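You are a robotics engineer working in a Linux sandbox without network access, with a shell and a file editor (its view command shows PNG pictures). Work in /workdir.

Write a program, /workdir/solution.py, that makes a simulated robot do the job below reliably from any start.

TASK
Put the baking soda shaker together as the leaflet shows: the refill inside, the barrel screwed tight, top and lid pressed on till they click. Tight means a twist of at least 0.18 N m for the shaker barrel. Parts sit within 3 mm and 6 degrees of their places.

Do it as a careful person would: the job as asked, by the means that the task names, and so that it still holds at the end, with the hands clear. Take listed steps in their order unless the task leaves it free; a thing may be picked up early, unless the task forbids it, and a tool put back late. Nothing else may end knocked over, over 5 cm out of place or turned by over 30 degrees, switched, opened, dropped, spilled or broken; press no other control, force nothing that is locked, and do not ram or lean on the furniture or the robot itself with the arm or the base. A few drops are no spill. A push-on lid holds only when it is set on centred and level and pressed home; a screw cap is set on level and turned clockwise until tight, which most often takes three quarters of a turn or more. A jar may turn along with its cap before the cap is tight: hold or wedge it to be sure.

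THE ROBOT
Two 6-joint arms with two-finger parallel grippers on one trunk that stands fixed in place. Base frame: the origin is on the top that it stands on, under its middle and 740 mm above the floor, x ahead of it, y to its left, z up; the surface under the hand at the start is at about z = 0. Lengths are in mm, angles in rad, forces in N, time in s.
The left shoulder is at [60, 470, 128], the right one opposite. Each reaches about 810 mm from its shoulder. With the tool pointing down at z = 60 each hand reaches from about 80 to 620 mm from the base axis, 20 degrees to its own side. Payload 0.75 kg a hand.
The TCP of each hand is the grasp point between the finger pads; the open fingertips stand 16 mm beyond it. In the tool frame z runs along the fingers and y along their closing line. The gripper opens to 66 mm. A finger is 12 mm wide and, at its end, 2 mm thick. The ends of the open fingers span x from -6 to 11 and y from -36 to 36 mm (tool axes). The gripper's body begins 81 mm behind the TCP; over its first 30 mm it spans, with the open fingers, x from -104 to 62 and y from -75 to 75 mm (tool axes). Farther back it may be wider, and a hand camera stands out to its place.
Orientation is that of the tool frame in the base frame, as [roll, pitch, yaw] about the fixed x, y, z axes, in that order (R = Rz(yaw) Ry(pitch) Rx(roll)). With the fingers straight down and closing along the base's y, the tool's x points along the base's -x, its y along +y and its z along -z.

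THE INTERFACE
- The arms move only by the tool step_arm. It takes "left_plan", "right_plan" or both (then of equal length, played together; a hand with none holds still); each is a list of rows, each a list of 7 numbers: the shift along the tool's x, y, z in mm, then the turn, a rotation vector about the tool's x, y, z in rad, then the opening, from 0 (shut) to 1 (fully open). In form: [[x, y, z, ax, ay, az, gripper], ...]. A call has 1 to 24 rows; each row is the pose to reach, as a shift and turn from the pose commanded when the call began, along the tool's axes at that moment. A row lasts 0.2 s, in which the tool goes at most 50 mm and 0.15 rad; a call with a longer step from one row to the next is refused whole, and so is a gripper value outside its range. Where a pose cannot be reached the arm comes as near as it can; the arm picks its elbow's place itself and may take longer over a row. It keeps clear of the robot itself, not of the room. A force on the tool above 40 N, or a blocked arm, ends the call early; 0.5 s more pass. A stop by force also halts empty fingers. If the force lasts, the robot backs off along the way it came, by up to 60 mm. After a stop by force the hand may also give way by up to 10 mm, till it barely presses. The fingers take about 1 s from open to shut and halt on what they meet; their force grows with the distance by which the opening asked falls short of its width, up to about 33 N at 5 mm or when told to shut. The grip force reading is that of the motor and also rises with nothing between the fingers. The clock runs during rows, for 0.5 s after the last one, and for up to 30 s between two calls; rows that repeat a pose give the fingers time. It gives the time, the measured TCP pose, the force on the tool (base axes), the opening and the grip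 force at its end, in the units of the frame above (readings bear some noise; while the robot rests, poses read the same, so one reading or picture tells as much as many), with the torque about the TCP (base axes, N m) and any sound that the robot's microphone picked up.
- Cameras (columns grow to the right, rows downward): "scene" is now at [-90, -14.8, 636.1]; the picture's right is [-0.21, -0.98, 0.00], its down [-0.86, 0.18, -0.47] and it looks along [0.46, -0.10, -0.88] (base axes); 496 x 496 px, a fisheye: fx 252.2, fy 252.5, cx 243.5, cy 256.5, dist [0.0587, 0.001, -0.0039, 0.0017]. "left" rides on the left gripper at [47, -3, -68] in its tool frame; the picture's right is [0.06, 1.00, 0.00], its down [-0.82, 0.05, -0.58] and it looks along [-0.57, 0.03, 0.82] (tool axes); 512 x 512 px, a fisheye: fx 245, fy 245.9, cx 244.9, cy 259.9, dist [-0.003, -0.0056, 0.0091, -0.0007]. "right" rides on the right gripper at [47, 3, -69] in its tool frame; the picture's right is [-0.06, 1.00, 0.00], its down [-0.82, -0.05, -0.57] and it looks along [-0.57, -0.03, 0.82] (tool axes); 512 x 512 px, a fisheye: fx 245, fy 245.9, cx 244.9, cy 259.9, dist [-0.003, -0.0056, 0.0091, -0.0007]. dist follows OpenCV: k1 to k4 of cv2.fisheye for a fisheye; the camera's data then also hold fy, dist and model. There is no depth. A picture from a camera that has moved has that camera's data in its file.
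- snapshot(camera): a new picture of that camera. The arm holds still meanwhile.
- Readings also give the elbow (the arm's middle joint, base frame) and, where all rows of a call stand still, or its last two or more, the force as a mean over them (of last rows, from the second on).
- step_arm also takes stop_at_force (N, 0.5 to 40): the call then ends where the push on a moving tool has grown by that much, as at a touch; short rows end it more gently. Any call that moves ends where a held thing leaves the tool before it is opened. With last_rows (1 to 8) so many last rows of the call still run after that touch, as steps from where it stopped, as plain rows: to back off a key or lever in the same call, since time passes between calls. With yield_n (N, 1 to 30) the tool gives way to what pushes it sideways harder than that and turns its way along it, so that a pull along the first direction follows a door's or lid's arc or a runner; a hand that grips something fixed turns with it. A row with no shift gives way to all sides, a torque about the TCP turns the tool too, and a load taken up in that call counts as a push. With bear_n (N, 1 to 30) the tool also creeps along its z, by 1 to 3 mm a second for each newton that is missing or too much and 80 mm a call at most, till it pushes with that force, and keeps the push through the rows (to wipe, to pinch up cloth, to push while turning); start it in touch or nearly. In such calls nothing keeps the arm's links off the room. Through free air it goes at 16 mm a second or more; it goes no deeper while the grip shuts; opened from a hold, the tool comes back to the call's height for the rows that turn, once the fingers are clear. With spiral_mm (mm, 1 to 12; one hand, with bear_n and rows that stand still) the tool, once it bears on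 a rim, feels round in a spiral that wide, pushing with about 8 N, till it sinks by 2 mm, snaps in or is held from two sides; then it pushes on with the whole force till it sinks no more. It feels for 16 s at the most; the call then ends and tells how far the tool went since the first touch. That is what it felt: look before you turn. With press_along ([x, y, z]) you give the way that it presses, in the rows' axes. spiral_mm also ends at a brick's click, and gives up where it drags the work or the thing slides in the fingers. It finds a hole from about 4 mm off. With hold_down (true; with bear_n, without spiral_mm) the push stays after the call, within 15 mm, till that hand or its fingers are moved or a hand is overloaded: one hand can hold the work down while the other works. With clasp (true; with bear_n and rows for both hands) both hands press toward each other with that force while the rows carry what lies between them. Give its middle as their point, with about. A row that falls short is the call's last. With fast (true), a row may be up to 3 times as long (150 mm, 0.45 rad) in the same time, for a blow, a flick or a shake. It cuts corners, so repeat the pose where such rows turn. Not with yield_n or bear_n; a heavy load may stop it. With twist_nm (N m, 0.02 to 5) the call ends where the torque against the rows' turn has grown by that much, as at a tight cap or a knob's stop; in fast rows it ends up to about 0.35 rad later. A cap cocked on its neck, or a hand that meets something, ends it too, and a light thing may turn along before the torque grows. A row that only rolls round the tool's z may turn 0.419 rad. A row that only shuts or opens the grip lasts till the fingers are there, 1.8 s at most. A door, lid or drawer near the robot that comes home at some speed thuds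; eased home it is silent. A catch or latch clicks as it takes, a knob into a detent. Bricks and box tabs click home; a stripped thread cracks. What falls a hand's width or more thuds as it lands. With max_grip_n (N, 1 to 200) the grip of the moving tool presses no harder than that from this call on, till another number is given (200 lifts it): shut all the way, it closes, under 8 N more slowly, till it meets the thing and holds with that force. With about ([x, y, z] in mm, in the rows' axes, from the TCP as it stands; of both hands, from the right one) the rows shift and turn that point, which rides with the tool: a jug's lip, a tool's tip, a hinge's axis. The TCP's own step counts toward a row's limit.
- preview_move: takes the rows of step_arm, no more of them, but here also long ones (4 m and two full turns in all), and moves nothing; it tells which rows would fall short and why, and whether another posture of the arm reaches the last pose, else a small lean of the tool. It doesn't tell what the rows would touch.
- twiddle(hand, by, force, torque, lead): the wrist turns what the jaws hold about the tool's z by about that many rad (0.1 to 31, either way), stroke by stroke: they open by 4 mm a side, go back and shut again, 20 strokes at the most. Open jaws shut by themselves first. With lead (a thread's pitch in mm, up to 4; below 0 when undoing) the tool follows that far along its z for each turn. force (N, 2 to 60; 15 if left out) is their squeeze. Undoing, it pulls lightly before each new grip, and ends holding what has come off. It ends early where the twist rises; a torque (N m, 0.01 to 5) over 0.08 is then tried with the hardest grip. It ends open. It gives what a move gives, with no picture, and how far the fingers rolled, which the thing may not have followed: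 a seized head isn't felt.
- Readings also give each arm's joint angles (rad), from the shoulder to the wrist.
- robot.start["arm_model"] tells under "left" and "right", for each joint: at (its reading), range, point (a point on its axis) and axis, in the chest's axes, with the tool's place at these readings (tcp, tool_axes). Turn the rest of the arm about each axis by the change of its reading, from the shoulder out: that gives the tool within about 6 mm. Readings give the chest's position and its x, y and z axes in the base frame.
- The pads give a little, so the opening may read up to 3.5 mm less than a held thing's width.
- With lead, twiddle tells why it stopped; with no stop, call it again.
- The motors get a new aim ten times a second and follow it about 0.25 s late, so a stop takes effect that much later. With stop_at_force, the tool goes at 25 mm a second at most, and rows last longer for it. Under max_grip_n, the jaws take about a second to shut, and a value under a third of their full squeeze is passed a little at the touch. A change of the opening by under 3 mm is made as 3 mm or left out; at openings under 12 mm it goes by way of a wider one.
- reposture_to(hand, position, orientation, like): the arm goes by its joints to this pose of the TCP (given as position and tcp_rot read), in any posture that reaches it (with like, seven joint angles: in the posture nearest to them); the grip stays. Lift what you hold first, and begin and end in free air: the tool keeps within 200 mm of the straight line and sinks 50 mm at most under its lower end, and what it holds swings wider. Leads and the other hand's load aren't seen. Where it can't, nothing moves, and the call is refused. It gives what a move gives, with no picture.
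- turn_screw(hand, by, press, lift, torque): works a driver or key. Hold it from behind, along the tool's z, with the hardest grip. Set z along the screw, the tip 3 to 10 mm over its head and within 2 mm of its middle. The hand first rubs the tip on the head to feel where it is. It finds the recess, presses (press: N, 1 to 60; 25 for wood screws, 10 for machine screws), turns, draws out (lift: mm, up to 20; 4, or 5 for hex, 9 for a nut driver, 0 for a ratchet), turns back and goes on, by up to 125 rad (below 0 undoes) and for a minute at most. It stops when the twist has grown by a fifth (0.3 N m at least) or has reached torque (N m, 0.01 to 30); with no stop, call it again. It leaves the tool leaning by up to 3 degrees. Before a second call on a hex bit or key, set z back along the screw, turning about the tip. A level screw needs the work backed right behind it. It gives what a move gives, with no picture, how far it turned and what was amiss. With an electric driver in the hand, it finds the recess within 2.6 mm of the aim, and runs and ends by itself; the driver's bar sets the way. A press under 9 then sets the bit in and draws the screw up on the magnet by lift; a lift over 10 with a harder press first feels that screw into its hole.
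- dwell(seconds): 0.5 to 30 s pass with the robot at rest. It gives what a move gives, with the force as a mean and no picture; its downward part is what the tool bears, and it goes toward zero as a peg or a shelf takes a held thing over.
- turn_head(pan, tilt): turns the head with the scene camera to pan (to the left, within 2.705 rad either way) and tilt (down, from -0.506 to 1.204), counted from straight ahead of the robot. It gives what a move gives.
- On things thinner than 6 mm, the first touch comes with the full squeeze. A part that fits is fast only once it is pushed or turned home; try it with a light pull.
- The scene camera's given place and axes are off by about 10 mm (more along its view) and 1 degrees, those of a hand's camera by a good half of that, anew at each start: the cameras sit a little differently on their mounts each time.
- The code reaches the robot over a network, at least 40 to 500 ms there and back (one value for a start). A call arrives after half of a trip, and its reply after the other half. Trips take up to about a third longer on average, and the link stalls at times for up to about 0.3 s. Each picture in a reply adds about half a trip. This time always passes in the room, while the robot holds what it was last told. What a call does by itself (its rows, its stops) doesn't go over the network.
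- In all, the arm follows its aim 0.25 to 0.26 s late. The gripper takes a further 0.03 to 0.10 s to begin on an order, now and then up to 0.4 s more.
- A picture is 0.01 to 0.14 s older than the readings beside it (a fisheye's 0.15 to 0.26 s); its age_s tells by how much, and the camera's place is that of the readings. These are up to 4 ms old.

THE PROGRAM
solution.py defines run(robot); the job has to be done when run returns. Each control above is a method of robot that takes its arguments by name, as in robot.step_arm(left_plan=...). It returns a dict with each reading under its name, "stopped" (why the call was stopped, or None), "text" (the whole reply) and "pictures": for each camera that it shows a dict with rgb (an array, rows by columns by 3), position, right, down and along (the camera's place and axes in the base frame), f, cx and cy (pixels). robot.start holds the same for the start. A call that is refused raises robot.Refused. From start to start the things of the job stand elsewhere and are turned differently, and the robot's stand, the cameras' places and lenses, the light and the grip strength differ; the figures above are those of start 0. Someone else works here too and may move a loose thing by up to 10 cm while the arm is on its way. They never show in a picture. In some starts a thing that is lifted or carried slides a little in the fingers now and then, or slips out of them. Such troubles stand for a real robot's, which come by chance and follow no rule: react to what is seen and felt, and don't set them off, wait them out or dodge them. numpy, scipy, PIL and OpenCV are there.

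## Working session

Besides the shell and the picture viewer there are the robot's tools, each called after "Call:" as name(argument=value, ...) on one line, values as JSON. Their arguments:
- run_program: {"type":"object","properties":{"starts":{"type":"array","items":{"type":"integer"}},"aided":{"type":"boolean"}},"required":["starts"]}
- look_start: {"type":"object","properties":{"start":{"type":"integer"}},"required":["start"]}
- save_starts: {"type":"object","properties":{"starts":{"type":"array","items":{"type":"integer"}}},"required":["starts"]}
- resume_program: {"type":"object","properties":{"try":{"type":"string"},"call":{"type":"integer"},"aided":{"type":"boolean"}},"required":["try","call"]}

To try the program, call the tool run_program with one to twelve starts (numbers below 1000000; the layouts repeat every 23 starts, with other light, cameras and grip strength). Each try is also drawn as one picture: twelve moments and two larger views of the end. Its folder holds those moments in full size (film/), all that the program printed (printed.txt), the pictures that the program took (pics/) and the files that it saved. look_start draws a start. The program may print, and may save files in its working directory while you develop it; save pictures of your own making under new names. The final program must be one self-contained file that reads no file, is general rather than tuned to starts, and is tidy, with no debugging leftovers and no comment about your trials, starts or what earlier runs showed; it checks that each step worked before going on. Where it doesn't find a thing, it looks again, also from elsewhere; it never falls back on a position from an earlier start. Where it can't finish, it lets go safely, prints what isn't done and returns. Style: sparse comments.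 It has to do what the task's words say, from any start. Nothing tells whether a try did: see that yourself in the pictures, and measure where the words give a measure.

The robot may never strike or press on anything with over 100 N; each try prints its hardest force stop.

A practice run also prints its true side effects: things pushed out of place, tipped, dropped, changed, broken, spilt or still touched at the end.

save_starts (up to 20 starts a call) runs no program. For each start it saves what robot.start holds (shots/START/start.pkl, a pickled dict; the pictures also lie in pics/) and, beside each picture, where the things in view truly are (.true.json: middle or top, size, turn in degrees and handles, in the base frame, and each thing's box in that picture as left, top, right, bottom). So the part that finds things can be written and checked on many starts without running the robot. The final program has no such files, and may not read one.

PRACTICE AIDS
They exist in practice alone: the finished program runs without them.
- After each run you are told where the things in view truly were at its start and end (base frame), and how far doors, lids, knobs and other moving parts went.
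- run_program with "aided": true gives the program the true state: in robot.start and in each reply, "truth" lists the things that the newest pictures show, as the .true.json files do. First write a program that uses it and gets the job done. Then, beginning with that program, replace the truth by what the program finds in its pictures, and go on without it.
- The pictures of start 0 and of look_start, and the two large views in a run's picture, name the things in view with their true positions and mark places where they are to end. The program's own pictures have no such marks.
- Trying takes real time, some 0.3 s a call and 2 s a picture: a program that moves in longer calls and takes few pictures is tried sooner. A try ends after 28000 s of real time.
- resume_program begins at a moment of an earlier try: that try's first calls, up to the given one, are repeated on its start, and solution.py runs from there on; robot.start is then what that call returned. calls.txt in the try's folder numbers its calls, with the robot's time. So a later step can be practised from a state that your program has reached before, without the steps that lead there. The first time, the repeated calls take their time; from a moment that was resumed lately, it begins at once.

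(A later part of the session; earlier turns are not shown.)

```bash
cd /workdir && cat src/c_arm.py src/d_scene.py
```

```text
class Failed(Exception):
    pass


class Dropped(Failed):
    pass


# Edges of one finger in the tool frame, with y counted from the half opening: far edge, tip, outer edge.
FINGER_EDGES = np.array([[[-1.1, -0.06, 15.9], [-22.5, 5.97, -42.0]],
                         [[7.0, -0.07, 16.4], [-1.5, -0.07, 16.2]],
                         [[8.9, 2.67, 15.3], [16.8, 20.2, -24.3]]])
JOINTS = [0, 1, 3, 4, 5, 6]
SAG = np.array([0.0, -14.0, -12.0, 0.0, 1.0, 0.0]) / 1000
STICK = np.array([3.5, 11.0, 9.0, 3.0, 5.0, 2.5]) / 1000
SLACK = np.array([5.0, 10.0]) / 1000
STIFFNESS = 300e3
# Likely errors of an arm's readings: six joint offsets, shift and tilt of the tool, shift of the base.
ERRORS = np.array([0.01, 0.012, 0.012, 0.045, 0.035, 0.06, 0.4, 0.4, 0.004, 0.004, 6.0, 6.0, 2.0])
NOMINAL = np.zeros(len(ERRORS))


def finger_edges(width):
    points, tangents = [], []
    for side in (1, -1):
        for (a, b), count, outward in zip(FINGER_EDGES, (24, 8, 18), (-1, -1, 1)):
            points.append((np.linspace(a, b, count) + [0, width / 2, 0]) * [1, side, 1])
            tangents.append(np.tile(unit(b - a) * [1, side, 1] * side * outward, (count, 1)))
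    return np.concatenate(points), np.concatenate(tangents)


class Arm:
    """One arm, with a model of its joints that is corrected by what its camera sees."""

    def __init__(self, robot, side):
        self.robot, self.side = robot, side
        self.sign = 1 if side == 'left' else -1
        model, chest = robot.start['arm_model'][side], np.array(robot.start['chest position'])
        self.q0 = np.array(model['at'])[JOINTS]
        self.limits = np.array(model['range'])[JOINTS]
        self.pivots = np.array(model['point'])[JOINTS] + chest
        self.axes = unit(np.array(model['axis'])[JOINTS])
        self.tool0 = np.array(model['tcp']) + chest, rot(rotvec(np.array(model['tool_axes']).T))
        self.shoulder = self.pivots[1]
        self.errors, self.trim, self.stick = NOMINAL, np.zeros(6), STICK
        self.grip = 1.0
        self.heard = ''
        self.mount, self.tuned = None, False
        self.home = np.array([300.0, 470.0 * self.sign, 230.0])
        self.read(robot.start)
        self.aim = self.reading

    def forward(self, q, errors=None):
        errors = self.errors if errors is None else errors
        R, t, axes, pivots = np.eye(3), errors[10:], [], []
        for axis, pivot, turn in zip(self.axes, self.pivots, rot(self.axes * (q + errors[:6] - self.q0)[:, None])):
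            axes.append(R @ axis)
            pivots.append(R @ pivot + t)
            t, R = t + R @ (pivot - turn @ pivot), R @ turn
        p, R, axes = R @ self.tool0[0] + t, R @ self.tool0[1], np.array(axes)
        p = p + R[:, :2] @ errors[6:8]
        return p, R @ rot([*errors[8:10], 0]), np.vstack([np.cross(axes, p - np.array(pivots)).T, axes.T])

    def inverse(self, p, R, q, errors=None):
        for _ in range(30):
            p_now, R_now, J = self.forward(q, errors)
            miss = np.r_[p - p_now, rotvec(R @ R_now.T)]
            if norm(miss[:3]) + 300 * norm(miss[3:]) < 0.005:
                return q
            step = np.linalg.lstsq(J, miss, rcond=None)[0]
            q = q + step * min(1, 0.3 / abs(step).max())
        return None

    def bearing(self, p):
        return np.arctan2(p[1] - self.shoulder[1], p[0] - self.shoulder[0])

    def allows(self, q, margin=0.1):
        return q is not None and (abs(q - self.limits.mean(1)) < np.ptp(self.limits, axis=1) / 2 - margin).all() \
            and q[2] > 0.3 + margin and q[4] > 0.2 + margin

    def posture(self, p, R, margin=0.15):
        """Joint angles for a pose in the usual elbow-up posture, or None if it is out of reach."""
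        bearing = self.bearing(p - 200 * R[:, 2])
        roll = rotvec(R @ (swing(-UP, R[:, 2]) @ downward(bearing)).T) @ -R[:, 2]
        q = self.inverse(p, R, np.array([-self.sign * bearing, 0.1, 1.6, 0, 1.4, self.sign * roll]))
        return q if self.allows(q, margin) else None

    def read(self, reply):
        self.reply = reply
        turn = Rotation.from_euler('xyz', reply[self.side + '_tcp_rot'])
        self.reading = np.array(reply[self.side + '_position']), turn.as_matrix()
        self.width = reply[self.side + '_width']
        self.force = np.array(reply[self.side + '_ft_force'])
        self.torque = np.array(reply[self.side + '_ft_torque'])
        q = np.array(reply[self.side + '_joint angles'])[JOINTS]
        exact = self.inverse(*self.reading, q, NOMINAL)
        self.q = q if exact is None else exact
        self.p, self.R, _ = self.forward(self.q)
        self.heard += ' '.join(line for line in reply['text'].split('\n') if line.startswith('heard'))

    def lead(self, q, way=0, push=0):
        """The commanded pose that brings the joints to q against weight and friction, pushing down with push."""
        p, _, J = self.forward(q)
        load = np.ones(6)
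        load[1] = norm((p - self.shoulder)[:2]) / 450
        return self.forward(q + load * (SAG + way * self.stick) + self.trim - push * J[2] / STIFFNESS, NOMINAL)[:2]

    def play(self, poses, **options):
        """Sends commanded poses; False if the call ended early."""
        for first in range(0, len(poses), 24):
            p0, R0 = self.aim
            part = poses[first:first + 24]
            rows = [[*map(float, R0.T @ (p - p0)), *map(float, rotvec(R0.T @ R)), self.grip] for p, R in part]
            reply = self.robot.step_arm(**{self.side + '_plan': rows}, **options)
            self.read(reply)
            self.aim = part[-1]
            if reply['stopped'] or 'out of reach' in reply['text']:
                nearest = min(part, key=lambda pose: norm(rotvec(pose[1].T @ self.reading[1])))
                self.aim = nearest if 'twist_nm' in options and 'measured one' not in reply['text'] else self.reading
                if 'left the tool' in reply['text']:
                    raise Dropped('it slipped out of the fingers')
                return False
        return True

    def follow(self, path, pushes=0, rest=0, **options):
        """Plays a path of joint angles that begins at the present ones."""
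        poses = [self.aim]
        ways = np.clip(np.diff(path, axis=0) * (len(path) - 1) / 0.001, -1, 1)
        for q, way, push in zip(path[1:], ways, np.broadcast_to(pushes, len(ways))):
            (p0, R0), (p, R) = poses[-1], self.lead(q, way, push)
            shift, twist = p - p0, rotvec(R0.T @ R)
            count = int(max(norm(shift) / 49, norm(twist) / 0.148)) + 1
            poses += [(p0 + shift * k / count, R0 @ rot(twist * k / count)) for k in range(1, count + 1)]
        done = self.play(poses[1:] + poses[-1:] * rest, **options)
        TRACE('move', side=self.side, start=path[0], want=path[-1], got=self.q, way=way, push=push, err=self.p - self.forward(path[-1])[0], F=self.force)  #dbg
        return done

    def line(self, p, R, step=35.0, start=None, goal=None):
        """Joint angles along a straight line; given those at its end, the tool turns as the joints would turn it."""
        path = [self.q if start is None else start]
        p0, R0, _ = self.forward(path[0])
        twist = rotvec(R0.T @ R)
        turn = norm(twist) if goal is None else max(norm(twist), abs(goal - path[0])[[3, 5]].max())
        count = int(max(norm(p - p0) / step, turn / 0.11)) + 1
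        for share in np.arange(1, count + 1) / count:
            R = R0 @ rot(twist * share) if goal is None else self.forward(path[0] + (goal - path[0]) * share)[1]
            path.append(self.inverse(p0 + (p - p0) * share, R, path[-1]))
            if not self.allows(path[-1], 0.0):
                return None

    def move(self, p, R=None, step=35.0, lever=TIP, free=True):
        """Goes straight to a pose. The wrist stands in for turns of base and shoulder too small to beat friction."""
        R = self.R if R is None else R
        path = self.line(p, R, step)
        if path is None:
            raise Failed(f'the {self.side} hand cannot reach {np.round(p)}')
        spared = (self.q - path)[:, :2] * (abs(self.q - path)[:, :2].max(0) < SLACK)
        J = self.forward(path[-1])[2]
        J = J[:3] + np.cross(J[3:].T, lever * R[:, 2]).T
        path[:, :2] += spared
        path[:, 2:5] -= np.linalg.solve(J[:, 2:5], J[:, :2] @ spared.T).T
        if not self.follow(path, rest=int(norm(p - self.p) > 10 * (len(path) - 1))):
            raise Failed(f'the {self.side} hand was stopped')
        self.miss = path[-1] - self.q, np.sign(path[-1] - path[-2])
        if free:
            self.learn()

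    def learn(self):
        """Adapts to what the last move, made in free air, fell short by."""
        miss, way = self.miss
        self.trim = np.clip(self.trim + 0.25 * miss, -0.02, 0.02)
        self.stick = np.clip(self.stick + 0.08 * way * miss, 0.5 * STICK, 2 * STICK)

    def settle(self, p, R, side=0.7, height=2.0, tries=3, lever=TIP, **options):
        for _ in range(tries):
            self.move(p, R, lever=lever, **options)
            miss = R.T @ (p - self.p + lever * (R - self.R)[:, 2])
            if norm(miss[:2]) < side and abs(miss[2]) < height:
                break

    def jump(self, q):
        """Goes by the joints through free air, which also makes the commanded pose known again."""
        p, R = self.lead(q)
        euler = Rotation.from_matrix(R).as_euler('xyz')
        like = np.insert(q, 2, 0).tolist()
        self.read(self.robot.reposture_to(hand=self.side, position=p.tolist(), orientation=euler.tolist(), like=like))
        self.aim = p, R

    def tune(self, sightings, body):
        """Fits the errors of the readings to views of a body, each as joint angles and its pose in the tool frame."""
        def misses(x):
            rows = [x]
            for q, seen in sightings:
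                p, R, _ = self.forward(q, x * ERRORS)
                rows += [(p + R @ seen.top - body.top) / [0.3, 0.3, 0.6], (R @ seen.axis - body.axis)[:2] / 0.012]
            return np.concatenate(rows)
        result = least_squares(misses, self.errors / ERRORS, loss='soft_l1', f_scale=1.5)
        self.tuned = np.percentile(abs(result.fun), 80) < 3
        if self.tuned:
            self.errors = result.x * ERRORS
            self.p, self.R, _ = self.forward(self.q)
        SAY('tune', self.side, self.errors * np.where(ERRORS < 1, 1000, 1), '\n', result.fun[len(ERRORS):].reshape(-1, 5).T)  #dbg
        return self.tuned

    def set_grip(self, width, force=200):
        self.grip = float(np.clip(width / OPEN, 0, 1))
        for _ in range(4):
            before = self.width
            self.play([self.aim], max_grip_n=force)
            if abs(self.width - before) < 0.3 or abs(self.width - width) < 2:
                break

    def calibrate(self):
        """Finds the camera's place on the hand from the outline of the open fingers."""
        view = View(self.robot.snapshot(camera=self.side)['pictures'][self.side])
        view.eye, view.R = self.R.T @ (view.eye - self.p), self.R.T @ view.R
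        if view.align(*finger_edges(self.width), 1.5) > 0.75:
            self.mount = view.eye, view.R
        return self.mount

    def look(self):
        view = View(self.robot.snapshot(camera=self.side)['pictures'][self.side])
        self.place_camera(view)
        TRACE('look', side=self.side, view=view, p=self.p, R=self.R, width=self.width, mount=self.mount, q=self.q, errors=self.errors)  #dbg
        return view

    def place_camera(self, view):
        view.eye, view.R = self.p + self.R @ self.mount[0], self.R @ self.mount[1]
        mask = np.zeros(view.rgb.shape[:2], np.uint8)
        points = view.pixel(finger_edges(self.width)[0] @ self.R.T + self.p)
        for finger in (points[:50], points[50:]):
            far, tip, outer = finger[:24], finger[24:32], finger[32:]
            wide = np.sign(outer[-1, 0] - tip[0, 0]) * 400
            corners = [outer[-1] + [wide, -15], [outer[-1, 0] + wide, 600], [far[-1, 0], 600]]
            polygon = np.vstack([far[::-1], tip[::-1], outer, corners])
            cv2.fillPoly(mask, [np.round(polygon).astype(np.int32)], 1)
        view.fingers = cv2.dilate(mask, np.ones((7, 7), np.uint8)), self.p, self.R[:, 1], self.width

    def to_tool(self, body):
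        return body.moved(-self.R.T @ self.p, self.R.T)

    def from_tool(self, body):
        return body.moved(self.p, self.R)


SHOULDERS = np.array([[60.0, 470.0], [60.0, -470.0]])
PLATE = 102.5
# Log colour to brightness, red over green, green over blue.
FEATURES = np.array([[1 / 3, 1, 0], [1 / 3, -1, 1], [1 / 3, 0, -1]], np.float32)
# Mean and spread of these and of the grain: for the parts against the table, and for the bare top in light and shade.
LOOKS = {
    'hollow': ((-1.6, 0.03, 0.0, 1.5), (0.5, 0.05, 0.06, 0.5)),
    'cup': ((-0.38, 0.05, 0.06, 1.4), (0.25, 0.05, 0.08, 0.5)),
    'refill': ((0.17, 0.01, 0.03, 1.1), (0.2, 0.04, 0.04, 0.6)),
    'seal': ((-0.52, 0.42, 0.2, 1.4), (0.16, 0.12, 0.06, 0.5)),
    'barrel': ((-0.02, 0.025, 0.02, 1.3), (0.2, 0.03, 0.04, 0.5)),
    'band': ((-0.95, 0.05, 0.06, 1.5), (0.33, 0.05, 0.07, 0.5)),
    'sieve': ((-0.08, 0.025, 0.015, 1.4), (0.22, 0.03, 0.04, 0.5)),
    'top': ((-0.55, -0.62, 0.07, 1.2), (0.18, 0.25, 0.06, 0.6)),
    'lid': ((-0.2, 0.18, 0.88, 0.9), (0.13, 0.04, 0.25, 0.6)),
}
BARE = (
    (0.85, ((0, 0, 0, 0.25), (0.05, 0.015, 0.018, 0.3))),
    (0.15, ((-0.3, 0.01, 0.01, 0.4), (0.3, 0.025, 0.03, 0.35))),
    (0.08, ((-0.12, 0, 0, 1.3), (0.2, 0.03, 0.04, 0.4))),
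)


def plate_edges():
    """The sides of the arms' eight-sided foot plates that the scene camera sees."""
    points, tangents = [], []
    for x, y in SHOULDERS:
        for turn, z in ((0, 10), (45, 5), (90, 0), (135, 0)):
            out, along, _ = rot(UP * np.radians(turn) * -np.sign(y)).T
            points.append([x, y, z] + PLATE * out + np.linspace(-32, 32, 10)[:, None] * along)
            tangents.append(np.tile(-along, (10, 1)))
    return np.concatenate(points), np.concatenate(tangents)


def find_board(view):
    x, y = np.meshgrid(np.arange(40.0, 650, 2), np.arange(-640.0, 640, 2))
    colours = np.log(view.sample(view.pixel(np.stack([x, y, 0 * x + BOARD_TOP], -1))) + 4)
    warmth = colours[..., 0] - colours[..., 2]
    table, wood = (np.median(warmth[(abs(x - middle) < 45) & (abs(y) < 300)]) for middle in (85, 430))
    mask = (abs(warmth - wood) < (wood - table) / 2).astype(np.uint8)
    mask = cv2.morphologyEx(mask, cv2.MORPH_OPEN, np.ones((9, 9), np.uint8))
    _, labels, stats, _ = cv2.connectedComponentsWithStats(mask)
    mask = labels == 1 + stats[1:, cv2.CC_STAT_AREA].argmax()
    middle, size, turn = cv2.minAreaRect(np.float32(np.column_stack([x[mask], y[mask]])))
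    if abs(np.sort(size) - BOARD_SIZE).max() > 35:
        return None
    return Board(np.array(middle) + [(BOARD_SIZE[0] + 6 - min(size)) / 2, 0], np.radians((turn + 45) % 90 - 45))


def density(features, mean, deviation):
    return np.exp(-0.5 * (((features - np.float32(mean)) / np.float32(deviation)) ** 2).sum(-1)) / np.prod(deviation)


class Survey:
    """Tells from a picture of the whole table where the parts lie."""

    def __init__(self, view, board):
        self.view, self.board = view, board
        self.rays = view.ray(np.indices(view.blind.shape)[::-1].transpose(1, 2, 0))
        ground = view.eye + self.rays * ((BOARD_TOP / 2 - view.eye[2]) / np.minimum(self.rays[..., 2:], -0.01))
        x, y, inside = ground[..., 0], abs(ground[..., 1]), board.inside(ground)
        arms = (np.hypot(x - 60, y - 470) < 115) | (x < 145) & (y > 440) | (x < 60) & (y > 385)
        mast = (np.hypot(x, y) < 56) | (x < 0) & (y < 60 - x / 2)
        free = (x > -70) & (x < 555) & (y < 640) & ~arms & ~mast & view.sees(ground)
        colours = np.log(view.image + 4) @ FEATURES
        table, wood = (np.median(colours[free & (side * inside > 8)], 0) for side in (-1, 1))
        plain = table + (wood - table) * cv2.GaussianBlur(np.float32(inside > 0), (0, 0), 1)[..., None]
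        uneven = np.uint8(np.clip(128 + 200 * (colours - plain) * free[..., None], 0, 255))
        colours -= (cv2.medianBlur(uneven, 55) - np.float32(128)) / 200
        grain = cv2.GaussianBlur(abs(cv2.Laplacian(colours[..., 0], cv2.CV_32F)), (0, 0), 1.5)
        grain = np.minimum(np.log(grain / np.median(grain[free]) + 0.3), 1.5)[..., None]
        bare, covered = (np.concatenate([colours - base, grain], -1) for base in (plain, table))
        likely = {name: density(covered, *look) + 1 for name, look in LOOKS.items()}
        other = sum(share * density(bare, *look) for share, look in BARE) + 0.03 * np.max(list(likely.values()), 0) + 1
        self.odds = {name: free * np.float32(np.clip(np.log(value / other), -3, 3)) for name, value in likely.items()}
        self.bare, self.covered, self.free = bare, covered, free  #dbg

    def spots(self, name):
        """The pixels round which the picture looks most like the part."""
        odds = np.max([self.odds[key] for key in (name, 'hollow', 'barrel')], 0) if name == 'cup' else self.odds[name]
        likeness = cv2.GaussianBlur(np.maximum(odds, 0), (0, 0), 6)
        rows, columns = np.nonzero((likeness == cv2.dilate(likeness, np.ones((9, 9), np.uint8))) & (likeness > 0.15))
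        return np.column_stack([columns, rows])[np.argsort(-likeness[rows, columns])[:12]]

    def score(self, bodies, reach):
        """The evidence for the bodies at the best shift within reach, and the pixel of the first one's middle there."""
        middle = self.view.pixel(bodies[0].middle)
        x, y = np.round(middle).astype(int)
        half = int(self.view.focal[0] * (60 if len(bodies) == 1 else 105) / norm(bodies[0].middle - self.view.eye))
        if not all(half + reach <= value < len(self.rays) - half - reach for value in (x, y)):
            return 0, 0, middle
        rays = self.rays[y - half:y + half + 1, x - half:x + half + 1]
        depths = np.array([body.cast(self.view.eye, rays, 0.4) for body in bodies])
        covered = np.isfinite(depths).any(0)
        wide, near = (cv2.dilate(np.uint8(covered), cv2.getStructuringElement(cv2.MORPH_ELLIPSE, (size, size)))
                      for size in (9, 3))
        total = 0
        for body, depth in zip(bodies, depths):
            shown = covered & (depth == depths.min(0))
            masks = {body.name: shown}
            if body.name == 'cup':
                surface = self.view.eye + rays * np.minimum(depth, 1e4)[..., None]
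                hollow = norm(across(surface - body.foot, body.axis)) < 23.6
                masks = {'cup': shown & ~hollow, 'hollow': shown & hollow}
            for name, mask in masks.items():
                odds = self.odds[name][y - half - reach:y + half + reach + 1, x - half - reach:x + half + reach + 1]
                within = cv2.matchTemplate(odds, np.float32(mask), cv2.TM_CCORR)
                around = cv2.matchTemplate(np.maximum(odds, 0), np.float32(wide - near), cv2.TM_CCORR)
                total = total + within - around * 0.8 * mask.sum() / covered.sum()
        edges = [visible_edges(self.view, body, bodies, 36) for body in bodies]
        points, tangents, weights = (np.concatenate(column) for column in zip(*edges))
        if len(points) < 10:
            return 0, 0, middle
        contrast = self.view.edge_sums(*self.view.normals(points, tangents), weights, reach)
        _, best, _, shift = cv2.minMaxLoc(total / (3 * covered.sum()) + 15 * contrast)
        return best, covered.sum(), middle + shift - reach

    def fit(self, place, count, spot):
        """Slides the part that place(point) sets down till it explains the picture round a pixel best."""
        point = np.array([300.0, 0, 0])
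        for reach in (12, 3, 0):
            for _ in range(2):
                middle, ray = place(point).middle, self.view.ray(spot)
                point = point + self.view.eye + ray * (middle[2] - self.view.eye[2]) / ray[2] - middle
            body = place(point)
            bodies = stack_on(body, count) if body.name == 'cup' else [body]
            if reach:
                score, area, spot = self.score(bodies, reach)
        return (score - 0.12 * (body.axis[2] < 0.5)) * self.board.bears(body), area, bodies

    def places(self, name, count):
        yield partial(self.board.stand, name)
        yield partial(self.board.lean, name)
        if SHAPES[name].height > 25 and (name != 'cup' or count == 1):
            for yaw in np.arange(0, np.pi if name in ('refill', 'band') else 2 * np.pi, np.pi / 8):
                yield partial(self.board.lay, name, yaw=yaw)

    def clash(self, bodies, others):
        sight = bodies[0].middle + np.linspace(0, 140, 15)[:, None] * unit(self.view.eye - bodies[0].middle)
        return any((other.distance(sight) < np.r_[18, np.zeros(14)]).any() for other in others)

    def find(self, names, count, doubted):
        """The named parts as far as they are seen, the cup with the first count parts. Doubted places weigh less."""
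        choices = [(0.0, [])]
        self.fits = {}  #dbg
        for name in names:
            options = []
            self.fits[name] = []  #dbg
            for spot in self.spots(name):
                fits = [self.fit(place, count, spot) for place in self.places(name, count)]
                score, area, bodies = max(fits, key=lambda fit: fit[0])
                self.fits[name].append((score, area, bodies))  #dbg
                doubts = sum(body.name == name and norm(body.middle - bodies[0].middle) < 20 for body in doubted)
                score -= 0.65 + 0.25 * doubts
                options += [(score * area, bodies)] * int(score > 0)
            choices += [(total + gain, taken + [bodies]) for total, taken in choices for gain, bodies in options
                        if not any(self.clash(bodies, other) or self.clash(other, bodies) for other in taken)]
            choices = sorted(choices, key=lambda choice: -choice[0])[:60]
        self.choices = choices  #dbg
        return {bodies[0].name: bodies[0] for bodies in choices[0][1]}
```

```bash
cd /workdir && sed -n 1,400p src/e_job.py
```

```text
@dataclass(frozen=True)
class Hold:
    """Height of the gripped point on a part's axis, how far the fingertips reach beyond it, and the width there."""
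    height: float
    depth: float
    width: float
    force: float = 200
    inside: bool = False

    @property
    def opening(self):
        return self.width - 10 if self.inside else OPEN

    @property
    def closing(self):
        return self.width + 3 if self.inside else 0

    def holds(self, width):
        return width < self.width + 2.2 if self.inside else abs(width - self.width) < 6


HOLDS = {'cup': Hold(52, 6, 50.6, 20), 'refill': Hold(72, 9, 42.7, 9), 'seal': Hold(8, 2.9, 45.9, inside=True),
         'barrel': Hold(48, 10, 52.5), 'band': Hold(28, 4, 46, inside=True), 'sieve': Hold(11.5, 2.7, 53, 12),
         'top': Hold(15, 6, 59.6, 25), 'lid': Hold(7.5, 4, 49.6, 25)}
# Side play of the parts in the shaker, and for each the parts that it has to pass, with the height of its foot there.
PLAY = {'cup': 0.01, 'refill': 1.0, 'seal': 0.8, 'barrel': 0.2, 'band': 0.8, 'sieve': 0.8, 'top': 0.2, 'lid': 0.2}
GATES = {'refill': [('cup', 58, 2.0)], 'seal': [('refill', 82, 1.8), ('cup', 58, 0.8)],
         'barrel': [('refill', 87, 3.0), ('refill', 74, 1.8), ('cup', 58, 1.0)], 'band': [('barrel', 106, 1.5)],
         'sieve': [('barrel', 106, 2.0)], 'top': [('sieve', 113.6, 1.0)], 'lid': [('top', 124.8, 1.0)]}
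# Where a hand looks at the cup from: its roll, its shifts back and aside, and the gap under its fingertips.
VIEWPOINTS = ((-1.5, 15, 0, 35), (-1.5, 55, 0, 12), (0, 0, 0, 8), (0, 75, 0, 5), (0, 45, 40, 25), (0, 45, -40, 25),
              (0, 40, 0, 70), (1.5, 0, 0, 15), (1.5, 50, 0, 15))
PAST_REFILL = 43.4
THREAD_START = 54.0
COLLAR = 12.7
TWIST = 0.21
ROLL = 2.8
SNAPPING = ('top', 'lid')
MAST_LEAN = 0.12
PAD = 2.0
FINGERTIPS = Body('cup', np.array([PAD, 0.0, TIP]), -UP)


@cache
def hand_points(opening=OPEN):
    fingers = [[x, side * y, TIP - t] for t in np.linspace(0, 97, 12) for x in (-6 - 0.32 * t, 2, 11 + 0.15 * t)
               for y in (opening / 2 + 1, min(opening / 2 + 3 + 0.45 * t, 75)) for side in (1, -1)]
    body = [[x, y, z] for x in np.linspace(-104, 62, 12) for y in np.linspace(-75, 75, 11) for z in (-81, -115)]
    camera = [[x, y, -52] for x in np.linspace(28, 76, 5) for y in np.linspace(-25, 25, 5)]
    return np.array(fingers + body + camera)


def grip_point(body, R):
    hold = HOLDS[body.name]
    return body.at(hold.height) - R @ [0 if body.name == 'barrel' else PAD, 0, TIP - hold.depth]


def hover_point(body, R, gap):
    p = grip_point(body, R)
    return p - R[:, 2] * (TIP - ((body.hull() - p) @ R[:, 2]).min() + gap)


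def foot_first(view, refill):
    """Turns a lying refill's model end for end if the green bar of its label, which marks the foot, is at the top."""
    up = unit(across(view.eye - refill.middle, refill.axis))
    turns = np.linspace(-1.25, 1.25, 25)[:, None]
    arc = refill.shape.radius * (np.cos(turns) * up + np.sin(turns) * np.cross(refill.axis, up))
    heights = np.arange(4.0, 17)[:, None, None]
    ends = refill.at(heights) + arc, refill.at(refill.shape.height - heights) + arc
    foot, top = (np.percentile(np.log(view.sample(view.pixel(end)) + 8) @ [-1, 1, 0], 95) for end in ends)
    SAY('  label', foot, top)  #dbg
    return refill if foot > top else Body(refill.name, refill.top, -refill.axis)


class Job:
    def __init__(self, robot):
        self.robot = robot
        self.arms = [Arm(robot, side) for side in ('left', 'right')]
        self.board, self.parts = None, {}
        self.doubted, self.missed = [], []
        self.held = None
        self.cup, self.site, self.count = None, None, 0
        self.tight = False

    @property
    def stack(self):
        return stack_on(self.cup, self.count)

    @property
    def load(self):
        return self.held or FINGERTIPS

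    @property
    def carried(self):
        return self.arm.from_tool(self.load)

    @property
    def snapped(self):
        return any('snap' in arm.heard for arm in self.arms)

    # Getting about

    def outline(self, opening=None):
        hand = hand_points(opening or round(self.arm.width))
        return hand if self.held is None else np.vstack([hand, self.held.hull()])

    def room(self, p, R, without=None):
        """Distance of the hand, and of what it holds, from everything but the top that the parts stand on."""
        local = self.outline(without and HOLDS[without].opening)
        points = local @ R.T + p
        bodies = [body for body in [*self.parts.values(), *self.stack] if body.name != without]
        gaps = [body.distance(points).min() for body in bodies if norm((body.middle - p)[:2]) < 260]
        x, y, z = points.T
        mast = np.hypot(x + MAST_LEAN * z, y) - np.interp(z, [40, 60], [56, 45])
        feet = np.hypot(x - SHOULDERS[0, 0], abs(y) - SHOULDERS[0, 1]) - np.interp(z, [25, 45], [110, 70])
        return min(z[local[:, 2] < -50].min() - BOARD_TOP, mast.min(), feet.min(), *gaps)

    def routes(self, p, R, goal):
        """Joint paths from over the hand's place to over the pose: higher and higher, straight or round the mast."""
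        arm = self.arm
        for height in range(50, 260, 20):
            first, last = np.r_[arm.p[:2], max(arm.p[2], height)], np.r_[p[:2], max(p[2], height)]
            start = arm.inverse(first, arm.R, arm.q)
            middle, hub = (first + last) / 2, np.array([260.0, 230.0 * arm.sign, max(first[2], last[2])])
            if not arm.allows(start, 0.0):
                continue
            for stops in [], [(middle + 90 * unit(middle * [1, 1, 0]), 0.5)], [(hub, 0.0), (hub, 1.0)]:
                path = [start]
                for point, share in [*stops, (last, 1.0)]:
                    leg = arm.line(point, R, 45, path[-1], start + (goal - start) * share)
                    if leg is None:
                        break
                    path += list(leg[1:])
                else:
                    yield first, np.array(path)

    def travel(self, p, R):
        """Rises as far as needed, crosses over and comes down to the pose."""
        arm, local = self.arm, self.outline()
        goal = arm.posture(p, R, 0.05)
        if goal is None:
            raise Failed(f'the {arm.side} hand cannot reach {np.round(p)}')
        best = np.inf, None, None
        for first, path in self.routes(p, R, goal):
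            poses = [arm.forward(q)[:2] for q in path]
            heights = [(local @ turn[2]).min() + place[2] - BOARD_TOP for place, turn in poses]
            rooms = np.minimum([self.room(*pose) for pose in poses], heights)
            crowding = (np.maximum(22 - rooms, 0) ** 2).sum()
            if rooms.min() > min(0, rooms[0] - 2) and crowding + 2 * len(path) + first[2] / 2 < best[0]:
                best = crowding + 2 * len(path) + first[2] / 2, first, path
                least = rooms.min()  #dbg
                if crowding < 5:
                    break
        _, first, path = best
        if path is None:
            raise Failed(f'no free way to {np.round(p)}')
        SAY('travel', arm.side, p, 'room', least, 'z', first[2], len(path))  #dbg
        if first[2] > arm.p[2] + 3:
            arm.move(first, step=25)
        if not arm.follow(np.vstack([arm.q, path[1:]]), rest=1):
            raise Failed(f'the {arm.side} hand was stopped on its way')
        arm.move(p, R)

    def park(self):
        arm = self.arm
        if norm(arm.p - arm.home) > 30:
            self.travel(arm.home, downward(0.0))
        arm.jump(arm.posture(arm.home, downward(0.0)))

    def use(self, arm):
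        if arm is not self.arm:
            self.park()
            self.arm = arm

    # Finding the parts

    def wake(self):
        """Brings both hands out of the scene camera's way, and finds their cameras' places."""
        for arm in self.arms:
            if arm.mount: continue  #dbg
            for shift in (0, 60, -60):
                arm.jump(arm.posture(arm.home + [shift, 0, 0], downward(0.0)))
                if arm.calibrate():
                    break
            else:
                raise Failed(f'the {arm.side} camera does not show the fingers')

    def overviews(self):
        self.park()
        for pan in np.roll([0.0, 0.6, -0.6], len(self.doubted)):
            self.robot.turn_head(pan=float(pan), tilt=1.2)
            view = View(self.robot.snapshot(camera='scene')['pictures']['scene'])
            fits = view.align(*plate_edges(), 3.0) > 0.6
            TRACE('scene', view=view, truth=dict(self.robot.truth))  #dbg
            if fits:
                self.board = find_board(view) or self.board
                if self.board:
                    yield view
        for arm in self.arms if self.board and self.held is None else []:
            self.use(arm)
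            self.travel(np.array([290.0, 170.0 * arm.sign, 270.0]), downward(0.0))
            yield arm.look()

    def survey(self, wanted):
        """Looks over the table, from more places if needed, till the cup and the wanted part are found."""
        names = [name for name in ['cup', *ORDER[max(self.count, 1):]] if self.held is None or name != self.held.name]
        found = {}
        for view in self.overviews():
            found = Survey(view, self.board).find(names, max(self.count, 1), self.doubted) | found
            SAY('survey', *[f'{n}{np.round(b.middle)}t{angle(b.axis, UP):.0f} {TRUE(n)}' for n, b in found.items()])  #dbg
            missing = [name for name in names if name in ('cup', wanted) and name not in found]
            if not missing:
                self.parts = found
                self.cup = found.pop('cup') if self.count else None
                return
        raise Failed(f'the {wanted} or the cup is nowhere to be seen')

    def find(self, guesses, shift, tilt, view=None):
        screens = [body for body in self.stack if body.name != guesses[0].name]
        fit = search(view or self.arm.look(), guesses, shift, tilt, screens=screens)
        SAY('  find', fit.body.name, fit.match, 'moved', fit.body.top - guesses[0].top, 'ang', angle(fit.body.axis, guesses[0].axis), 'tool', self.arm.to_tool(fit.body).foot, TRUE(fit.body.name))  #dbg
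        if fit.match < 0.4:
            self.doubted.append(guesses[0])
            raise Failed(f'the {fit.body.name} is not where it was')
        return fit.body

    # Picking up and putting down

    def best_grip(self, body):
        edge = self.board.outward(body.middle) * (-48 < self.board.inside(body.middle) < 8)
        options = []
        for arm in self.arms:
            if abs(body.axis[2]) < 0.5:
                level = unit(np.cross(UP, body.axis))
                ways = [(-rot(-level * lean) @ body.axis, sign * level, abs(lean - 0.95))
                        for lean in (0.8, 0.95, 1.1) for sign in (1, -1)]
                turns = [(np.column_stack([np.cross(y, z), y, z]), 10 * cost) for z, y, cost in ways]
            else:
                tilt, bearing = swing(UP, body.axis), arm.bearing(body.foot)
                turns = [(tilt @ downward(bearing + roll) @ rot([0, lean, 0]), 2 * abs(roll) + 50 * abs(lean))
                         for roll in np.arange(-2.6, 2.61, 0.2) for lean in (0, -0.3, 0.3, -0.5, 0.5)]
            for R, cost in turns:
                p = grip_point(body, R)
                room = self.room(p, R, body.name)
                cost += 25 * abs(R[:, 1] @ edge) + 40 * abs(R[2, 1]) + 0.03 * norm(p - arm.shoulder)
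                cost += 12 * sum(side == arm.side and norm(p - p0) < 25 and norm(rotvec(R0.T @ R)) < 0.7
                                 for side, p0, R0 in self.missed)
                options.append((min(room, 22) + 2 * min(room, 8) - cost, room, arm, R))
        for _, room, arm, R in sorted(options, key=lambda option: -option[0]):
            ends = grip_point(body, R), hover_point(body, R, 45)
            if min(room + 3, self.room(ends[1], R, body.name)) > 0 and all(arm.posture(p, R) is not None for p in ends):
                SAY('grip plan', body.name, arm.side, 'room', room, 'lean', angle(-R[:, 2], body.axis), 'q', arm.posture(grip_point(body, R), R))  #dbg
                return arm, R
        raise Failed(f'no way to grip the {body.name}')

    def approach(self, name):
        """Brings a hand over a part, and gives the part as that hand sees it, and how to turn the hand for the grip."""
        for _ in range(3):
            planned = self.parts[name]
            arm, R = self.best_grip(planned)
            self.missed.append((arm.side, grip_point(planned, R), R))
            self.use(arm)
            self.travel(hover_point(planned, R, 35), R)
            guesses = [planned]
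            if planned.axis[2] > 0.5:
                others = [place(name, planned.foot) for place in (self.board.stand, self.board.lean)]
                guesses += [other.moved((planned.middle - other.middle) * [1, 1, 0]) for other in others
                            if self.board.bears(other) and angle(other.axis, planned.axis) > 5]
            view = arm.look()
            body = self.find(guesses, 8, 4, view)
            if name == 'refill' and body.axis[2] < 0.5:
                body = foot_first(view, body)
            if angle(body.axis, planned.axis) < 9:
                break
            self.parts[name] = body.moved(planned.middle - body.middle)
            self.missed.pop()
        return body, swing(planned.axis, body.axis) @ R

    def pick(self, name):
        body, R = self.approach(name)
        arm, hold = self.arm, HOLDS[name]
        arm.grip = hold.opening / OPEN
        for gap in (10, 6):
            arm.settle(hover_point(body, R, gap), R, side=1.0 if gap < 10 else 9, height=4)
            axis, body = body.axis, self.find([body], 2, 2)
            R = swing(axis, body.axis) @ R
        slack = min(0.5 + hold.depth / 4, 2.5)
        for _ in range(4):
            arm.settle(grip_point(body, R), R, side=1.3, height=slack, tries=2, step=6, free=False)
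            body = self.find([body], 1.2, 1)
            miss = (grip_point(body, arm.R) - arm.p) @ arm.R
            if (abs(miss) < [1.5, 1.2, slack]).all():
                break
        SAY('  miss', miss)  #dbg
        arm.set_grip(hold.closing, hold.force)
        # The fingers widen toward the hand, so their opening tells how deep they are in the seal.
        for _ in range(2 if name == 'seal' else 0):
            shallow = min(arm.width - hold.width, 2)
            if abs(shallow) > 1.1:
                SAY('  regrip', arm.width)  #dbg
                arm.set_grip(hold.opening)
                arm.settle(arm.p + shallow * R[:, 2], R, side=1.3, height=0.6, free=False)
                arm.set_grip(hold.closing)
        SAY('gripped', name, arm.width, arm.reply[arm.side + '_grip_force'])  #dbg
        held = arm.to_tool(body)
        pinched = held.at(hold.height)
        self.held = held.moved(-pinched * [0, 1, 0], swing(held.axis, unit(held.axis * [1, 0, 1])), pinched)
        del self.parts[name]
        arm.move(arm.p + (32 if body.axis[2] > 0.5 else 85) * UP, step=10)
        self.see_held(arm.look(), 1.5)
        self.missed = []

    def see_held(self, view, size, screens=()):
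        """Updates the held part's place in the hand; if it has slid or swung far, the search is widened."""
        arm, hold = self.arm, HOLDS[self.held.name]
        pivot = self.carried.at(hold.height)
        for size, swings in ((size, [0]), (3, [0] if hold.inside else np.arange(-1.2, 1.3, 0.2))):
            guesses = [self.carried.moved(0, rot(arm.R[:, 1] * turn), pivot) for turn in swings]
            tilt = 0.05 if hold.inside and size < 3 else size * np.array([0.3, 1.4, 0.1])
            fit = search(view, guesses, size * np.array([1, 0.2, 1.4]), tilt, screens=screens, R=arm.R, pivot=pivot)
            SAY('  held', self.held.name, fit.match, 'foot', arm.to_tool(fit.body).foot, 'axis', np.degrees(arm.to_tool(fit.body).axis[:2]), 'w', arm.width)  #dbg
            if fit.match > 0.42:
                break
        if not hold.holds(arm.width) or fit.match < 0.3:
            raise Dropped(f'the {self.held.name} is no longer in the fingers')
        self.held = arm.to_tool(fit.body)

    def carry_pose(self, foot, axis, R):
        R = swing(R @ self.load.axis, axis) @ R
        return foot - R @ self.load.foot, R

    def free_spot(self, site):
        """A place on the board for the held part, clear of the others and of where the shaker is built."""
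        spots = np.stack(np.meshgrid(np.arange(200, 460, 15), np.arange(-440, 441, 15), [BOARD_TOP]), -1).reshape(-1, 3)
        gaps = [norm((spots - other.middle)[:, :2]) for other in self.parts.values()]
        room = np.minimum(np.min([*gaps, norm((spots - site)[:, :2]) - 40], 0), 115)
        reach = norm((spots - self.arm.shoulder)[:, :2])
        score = room - 0.08 * norm(spots - self.carried.middle) - np.maximum(abs(reach - 360) - 110, 0)
        return spots[np.argmax(score - 1000 * (self.board.inside(spots) < 50))]

    def put_down(self, spot):
        arm, name = self.arm, self.held.name
        level = self.carry_pose(spot, UP, arm.R)[1]
        options = []
        for yaw in np.arange(-np.pi, np.pi, 0.2):
            p, R = self.carry_pose(spot, UP, rot(UP * yaw) @ level)
            q = arm.posture(p, R)
            if q is not None and arm.posture(p + 60 * UP, R) is not None:
                options.append((min(self.room(p, R), 25) - 2 * abs(q[5]) - 4 * abs(q[3]), p, R))
        if not options:
            raise Failed(f'no way to put the {name} down')
        _, p, R = max(options, key=lambda option: option[0])
        self.travel(p + 25 * UP, R)
        self.see_held(arm.look(), 1.5)
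        p, R = self.carry_pose(spot, UP, R)
        arm.move(p + 8 * UP, R, step=8)
        for _ in range(3):
            height = arm.p[2]
            arm.move(p - 2 * UP, R, step=3, free=False)
            SAY('  down', self.carried.foot, arm.force)  #dbg
            if arm.p[2] < p[2] + 1.5 or arm.p[2] > height - 1:
                break
        body = self.carried
        self.release(HOLDS[name].opening, [body], 20)
        self.parts[name] = self.board.stand(name, body.foot)

    def release(self, opening, bodies, gap):
        """Lets go, and draws the fingers back till they are clear of the bodies."""
        arm, held, self.held = self.arm, self.held, None
        hold = HOLDS[held.name]
        arm.set_grip(opening)
        back = TIP - min(((body.hull() - arm.p) @ arm.R[:, 2]).min() for body in bodies) + gap
        arm.move(arm.p - max(back, 0) * arm.R[:, 2], step=10, free=False)
        if hold.inside and opening > hold.opening:
            arm.set_grip(hold.width + 4)
            if hold.holds(arm.width):
                self.held = held
                raise Failed(f'the {held.name} stays on the fingers')

    # The place for the shaker

    def clearances(self, site):
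        return {name: norm((body.middle - site)[:2]) - (90 if name in ORDER[1:4] else 122)
                for name, body in self.parts.items() if name != 'cup'}

    def choose_site(self):
        """A place on the board that both hands reach, with few parts in the way."""
        best = np.inf, None
        for x in range(200, 301, 10):
            for y in range(-60, 61, 10):
                site = np.array([x, y, BOARD_TOP])
                reach = max(norm((site - arm.shoulder)[:2]) for arm in self.arms)
                gaps = self.clearances(site).values()
                room = min([15] + [gap for gap in gaps if gap >= 0])
                cost = 40 * sum(gap < 0 for gap in gaps) + 0.2 * reach - 0.3 * room
                if reach < 525 and self.board.inside(site) > 42 and cost < best[0]:
                    best = cost, site
```

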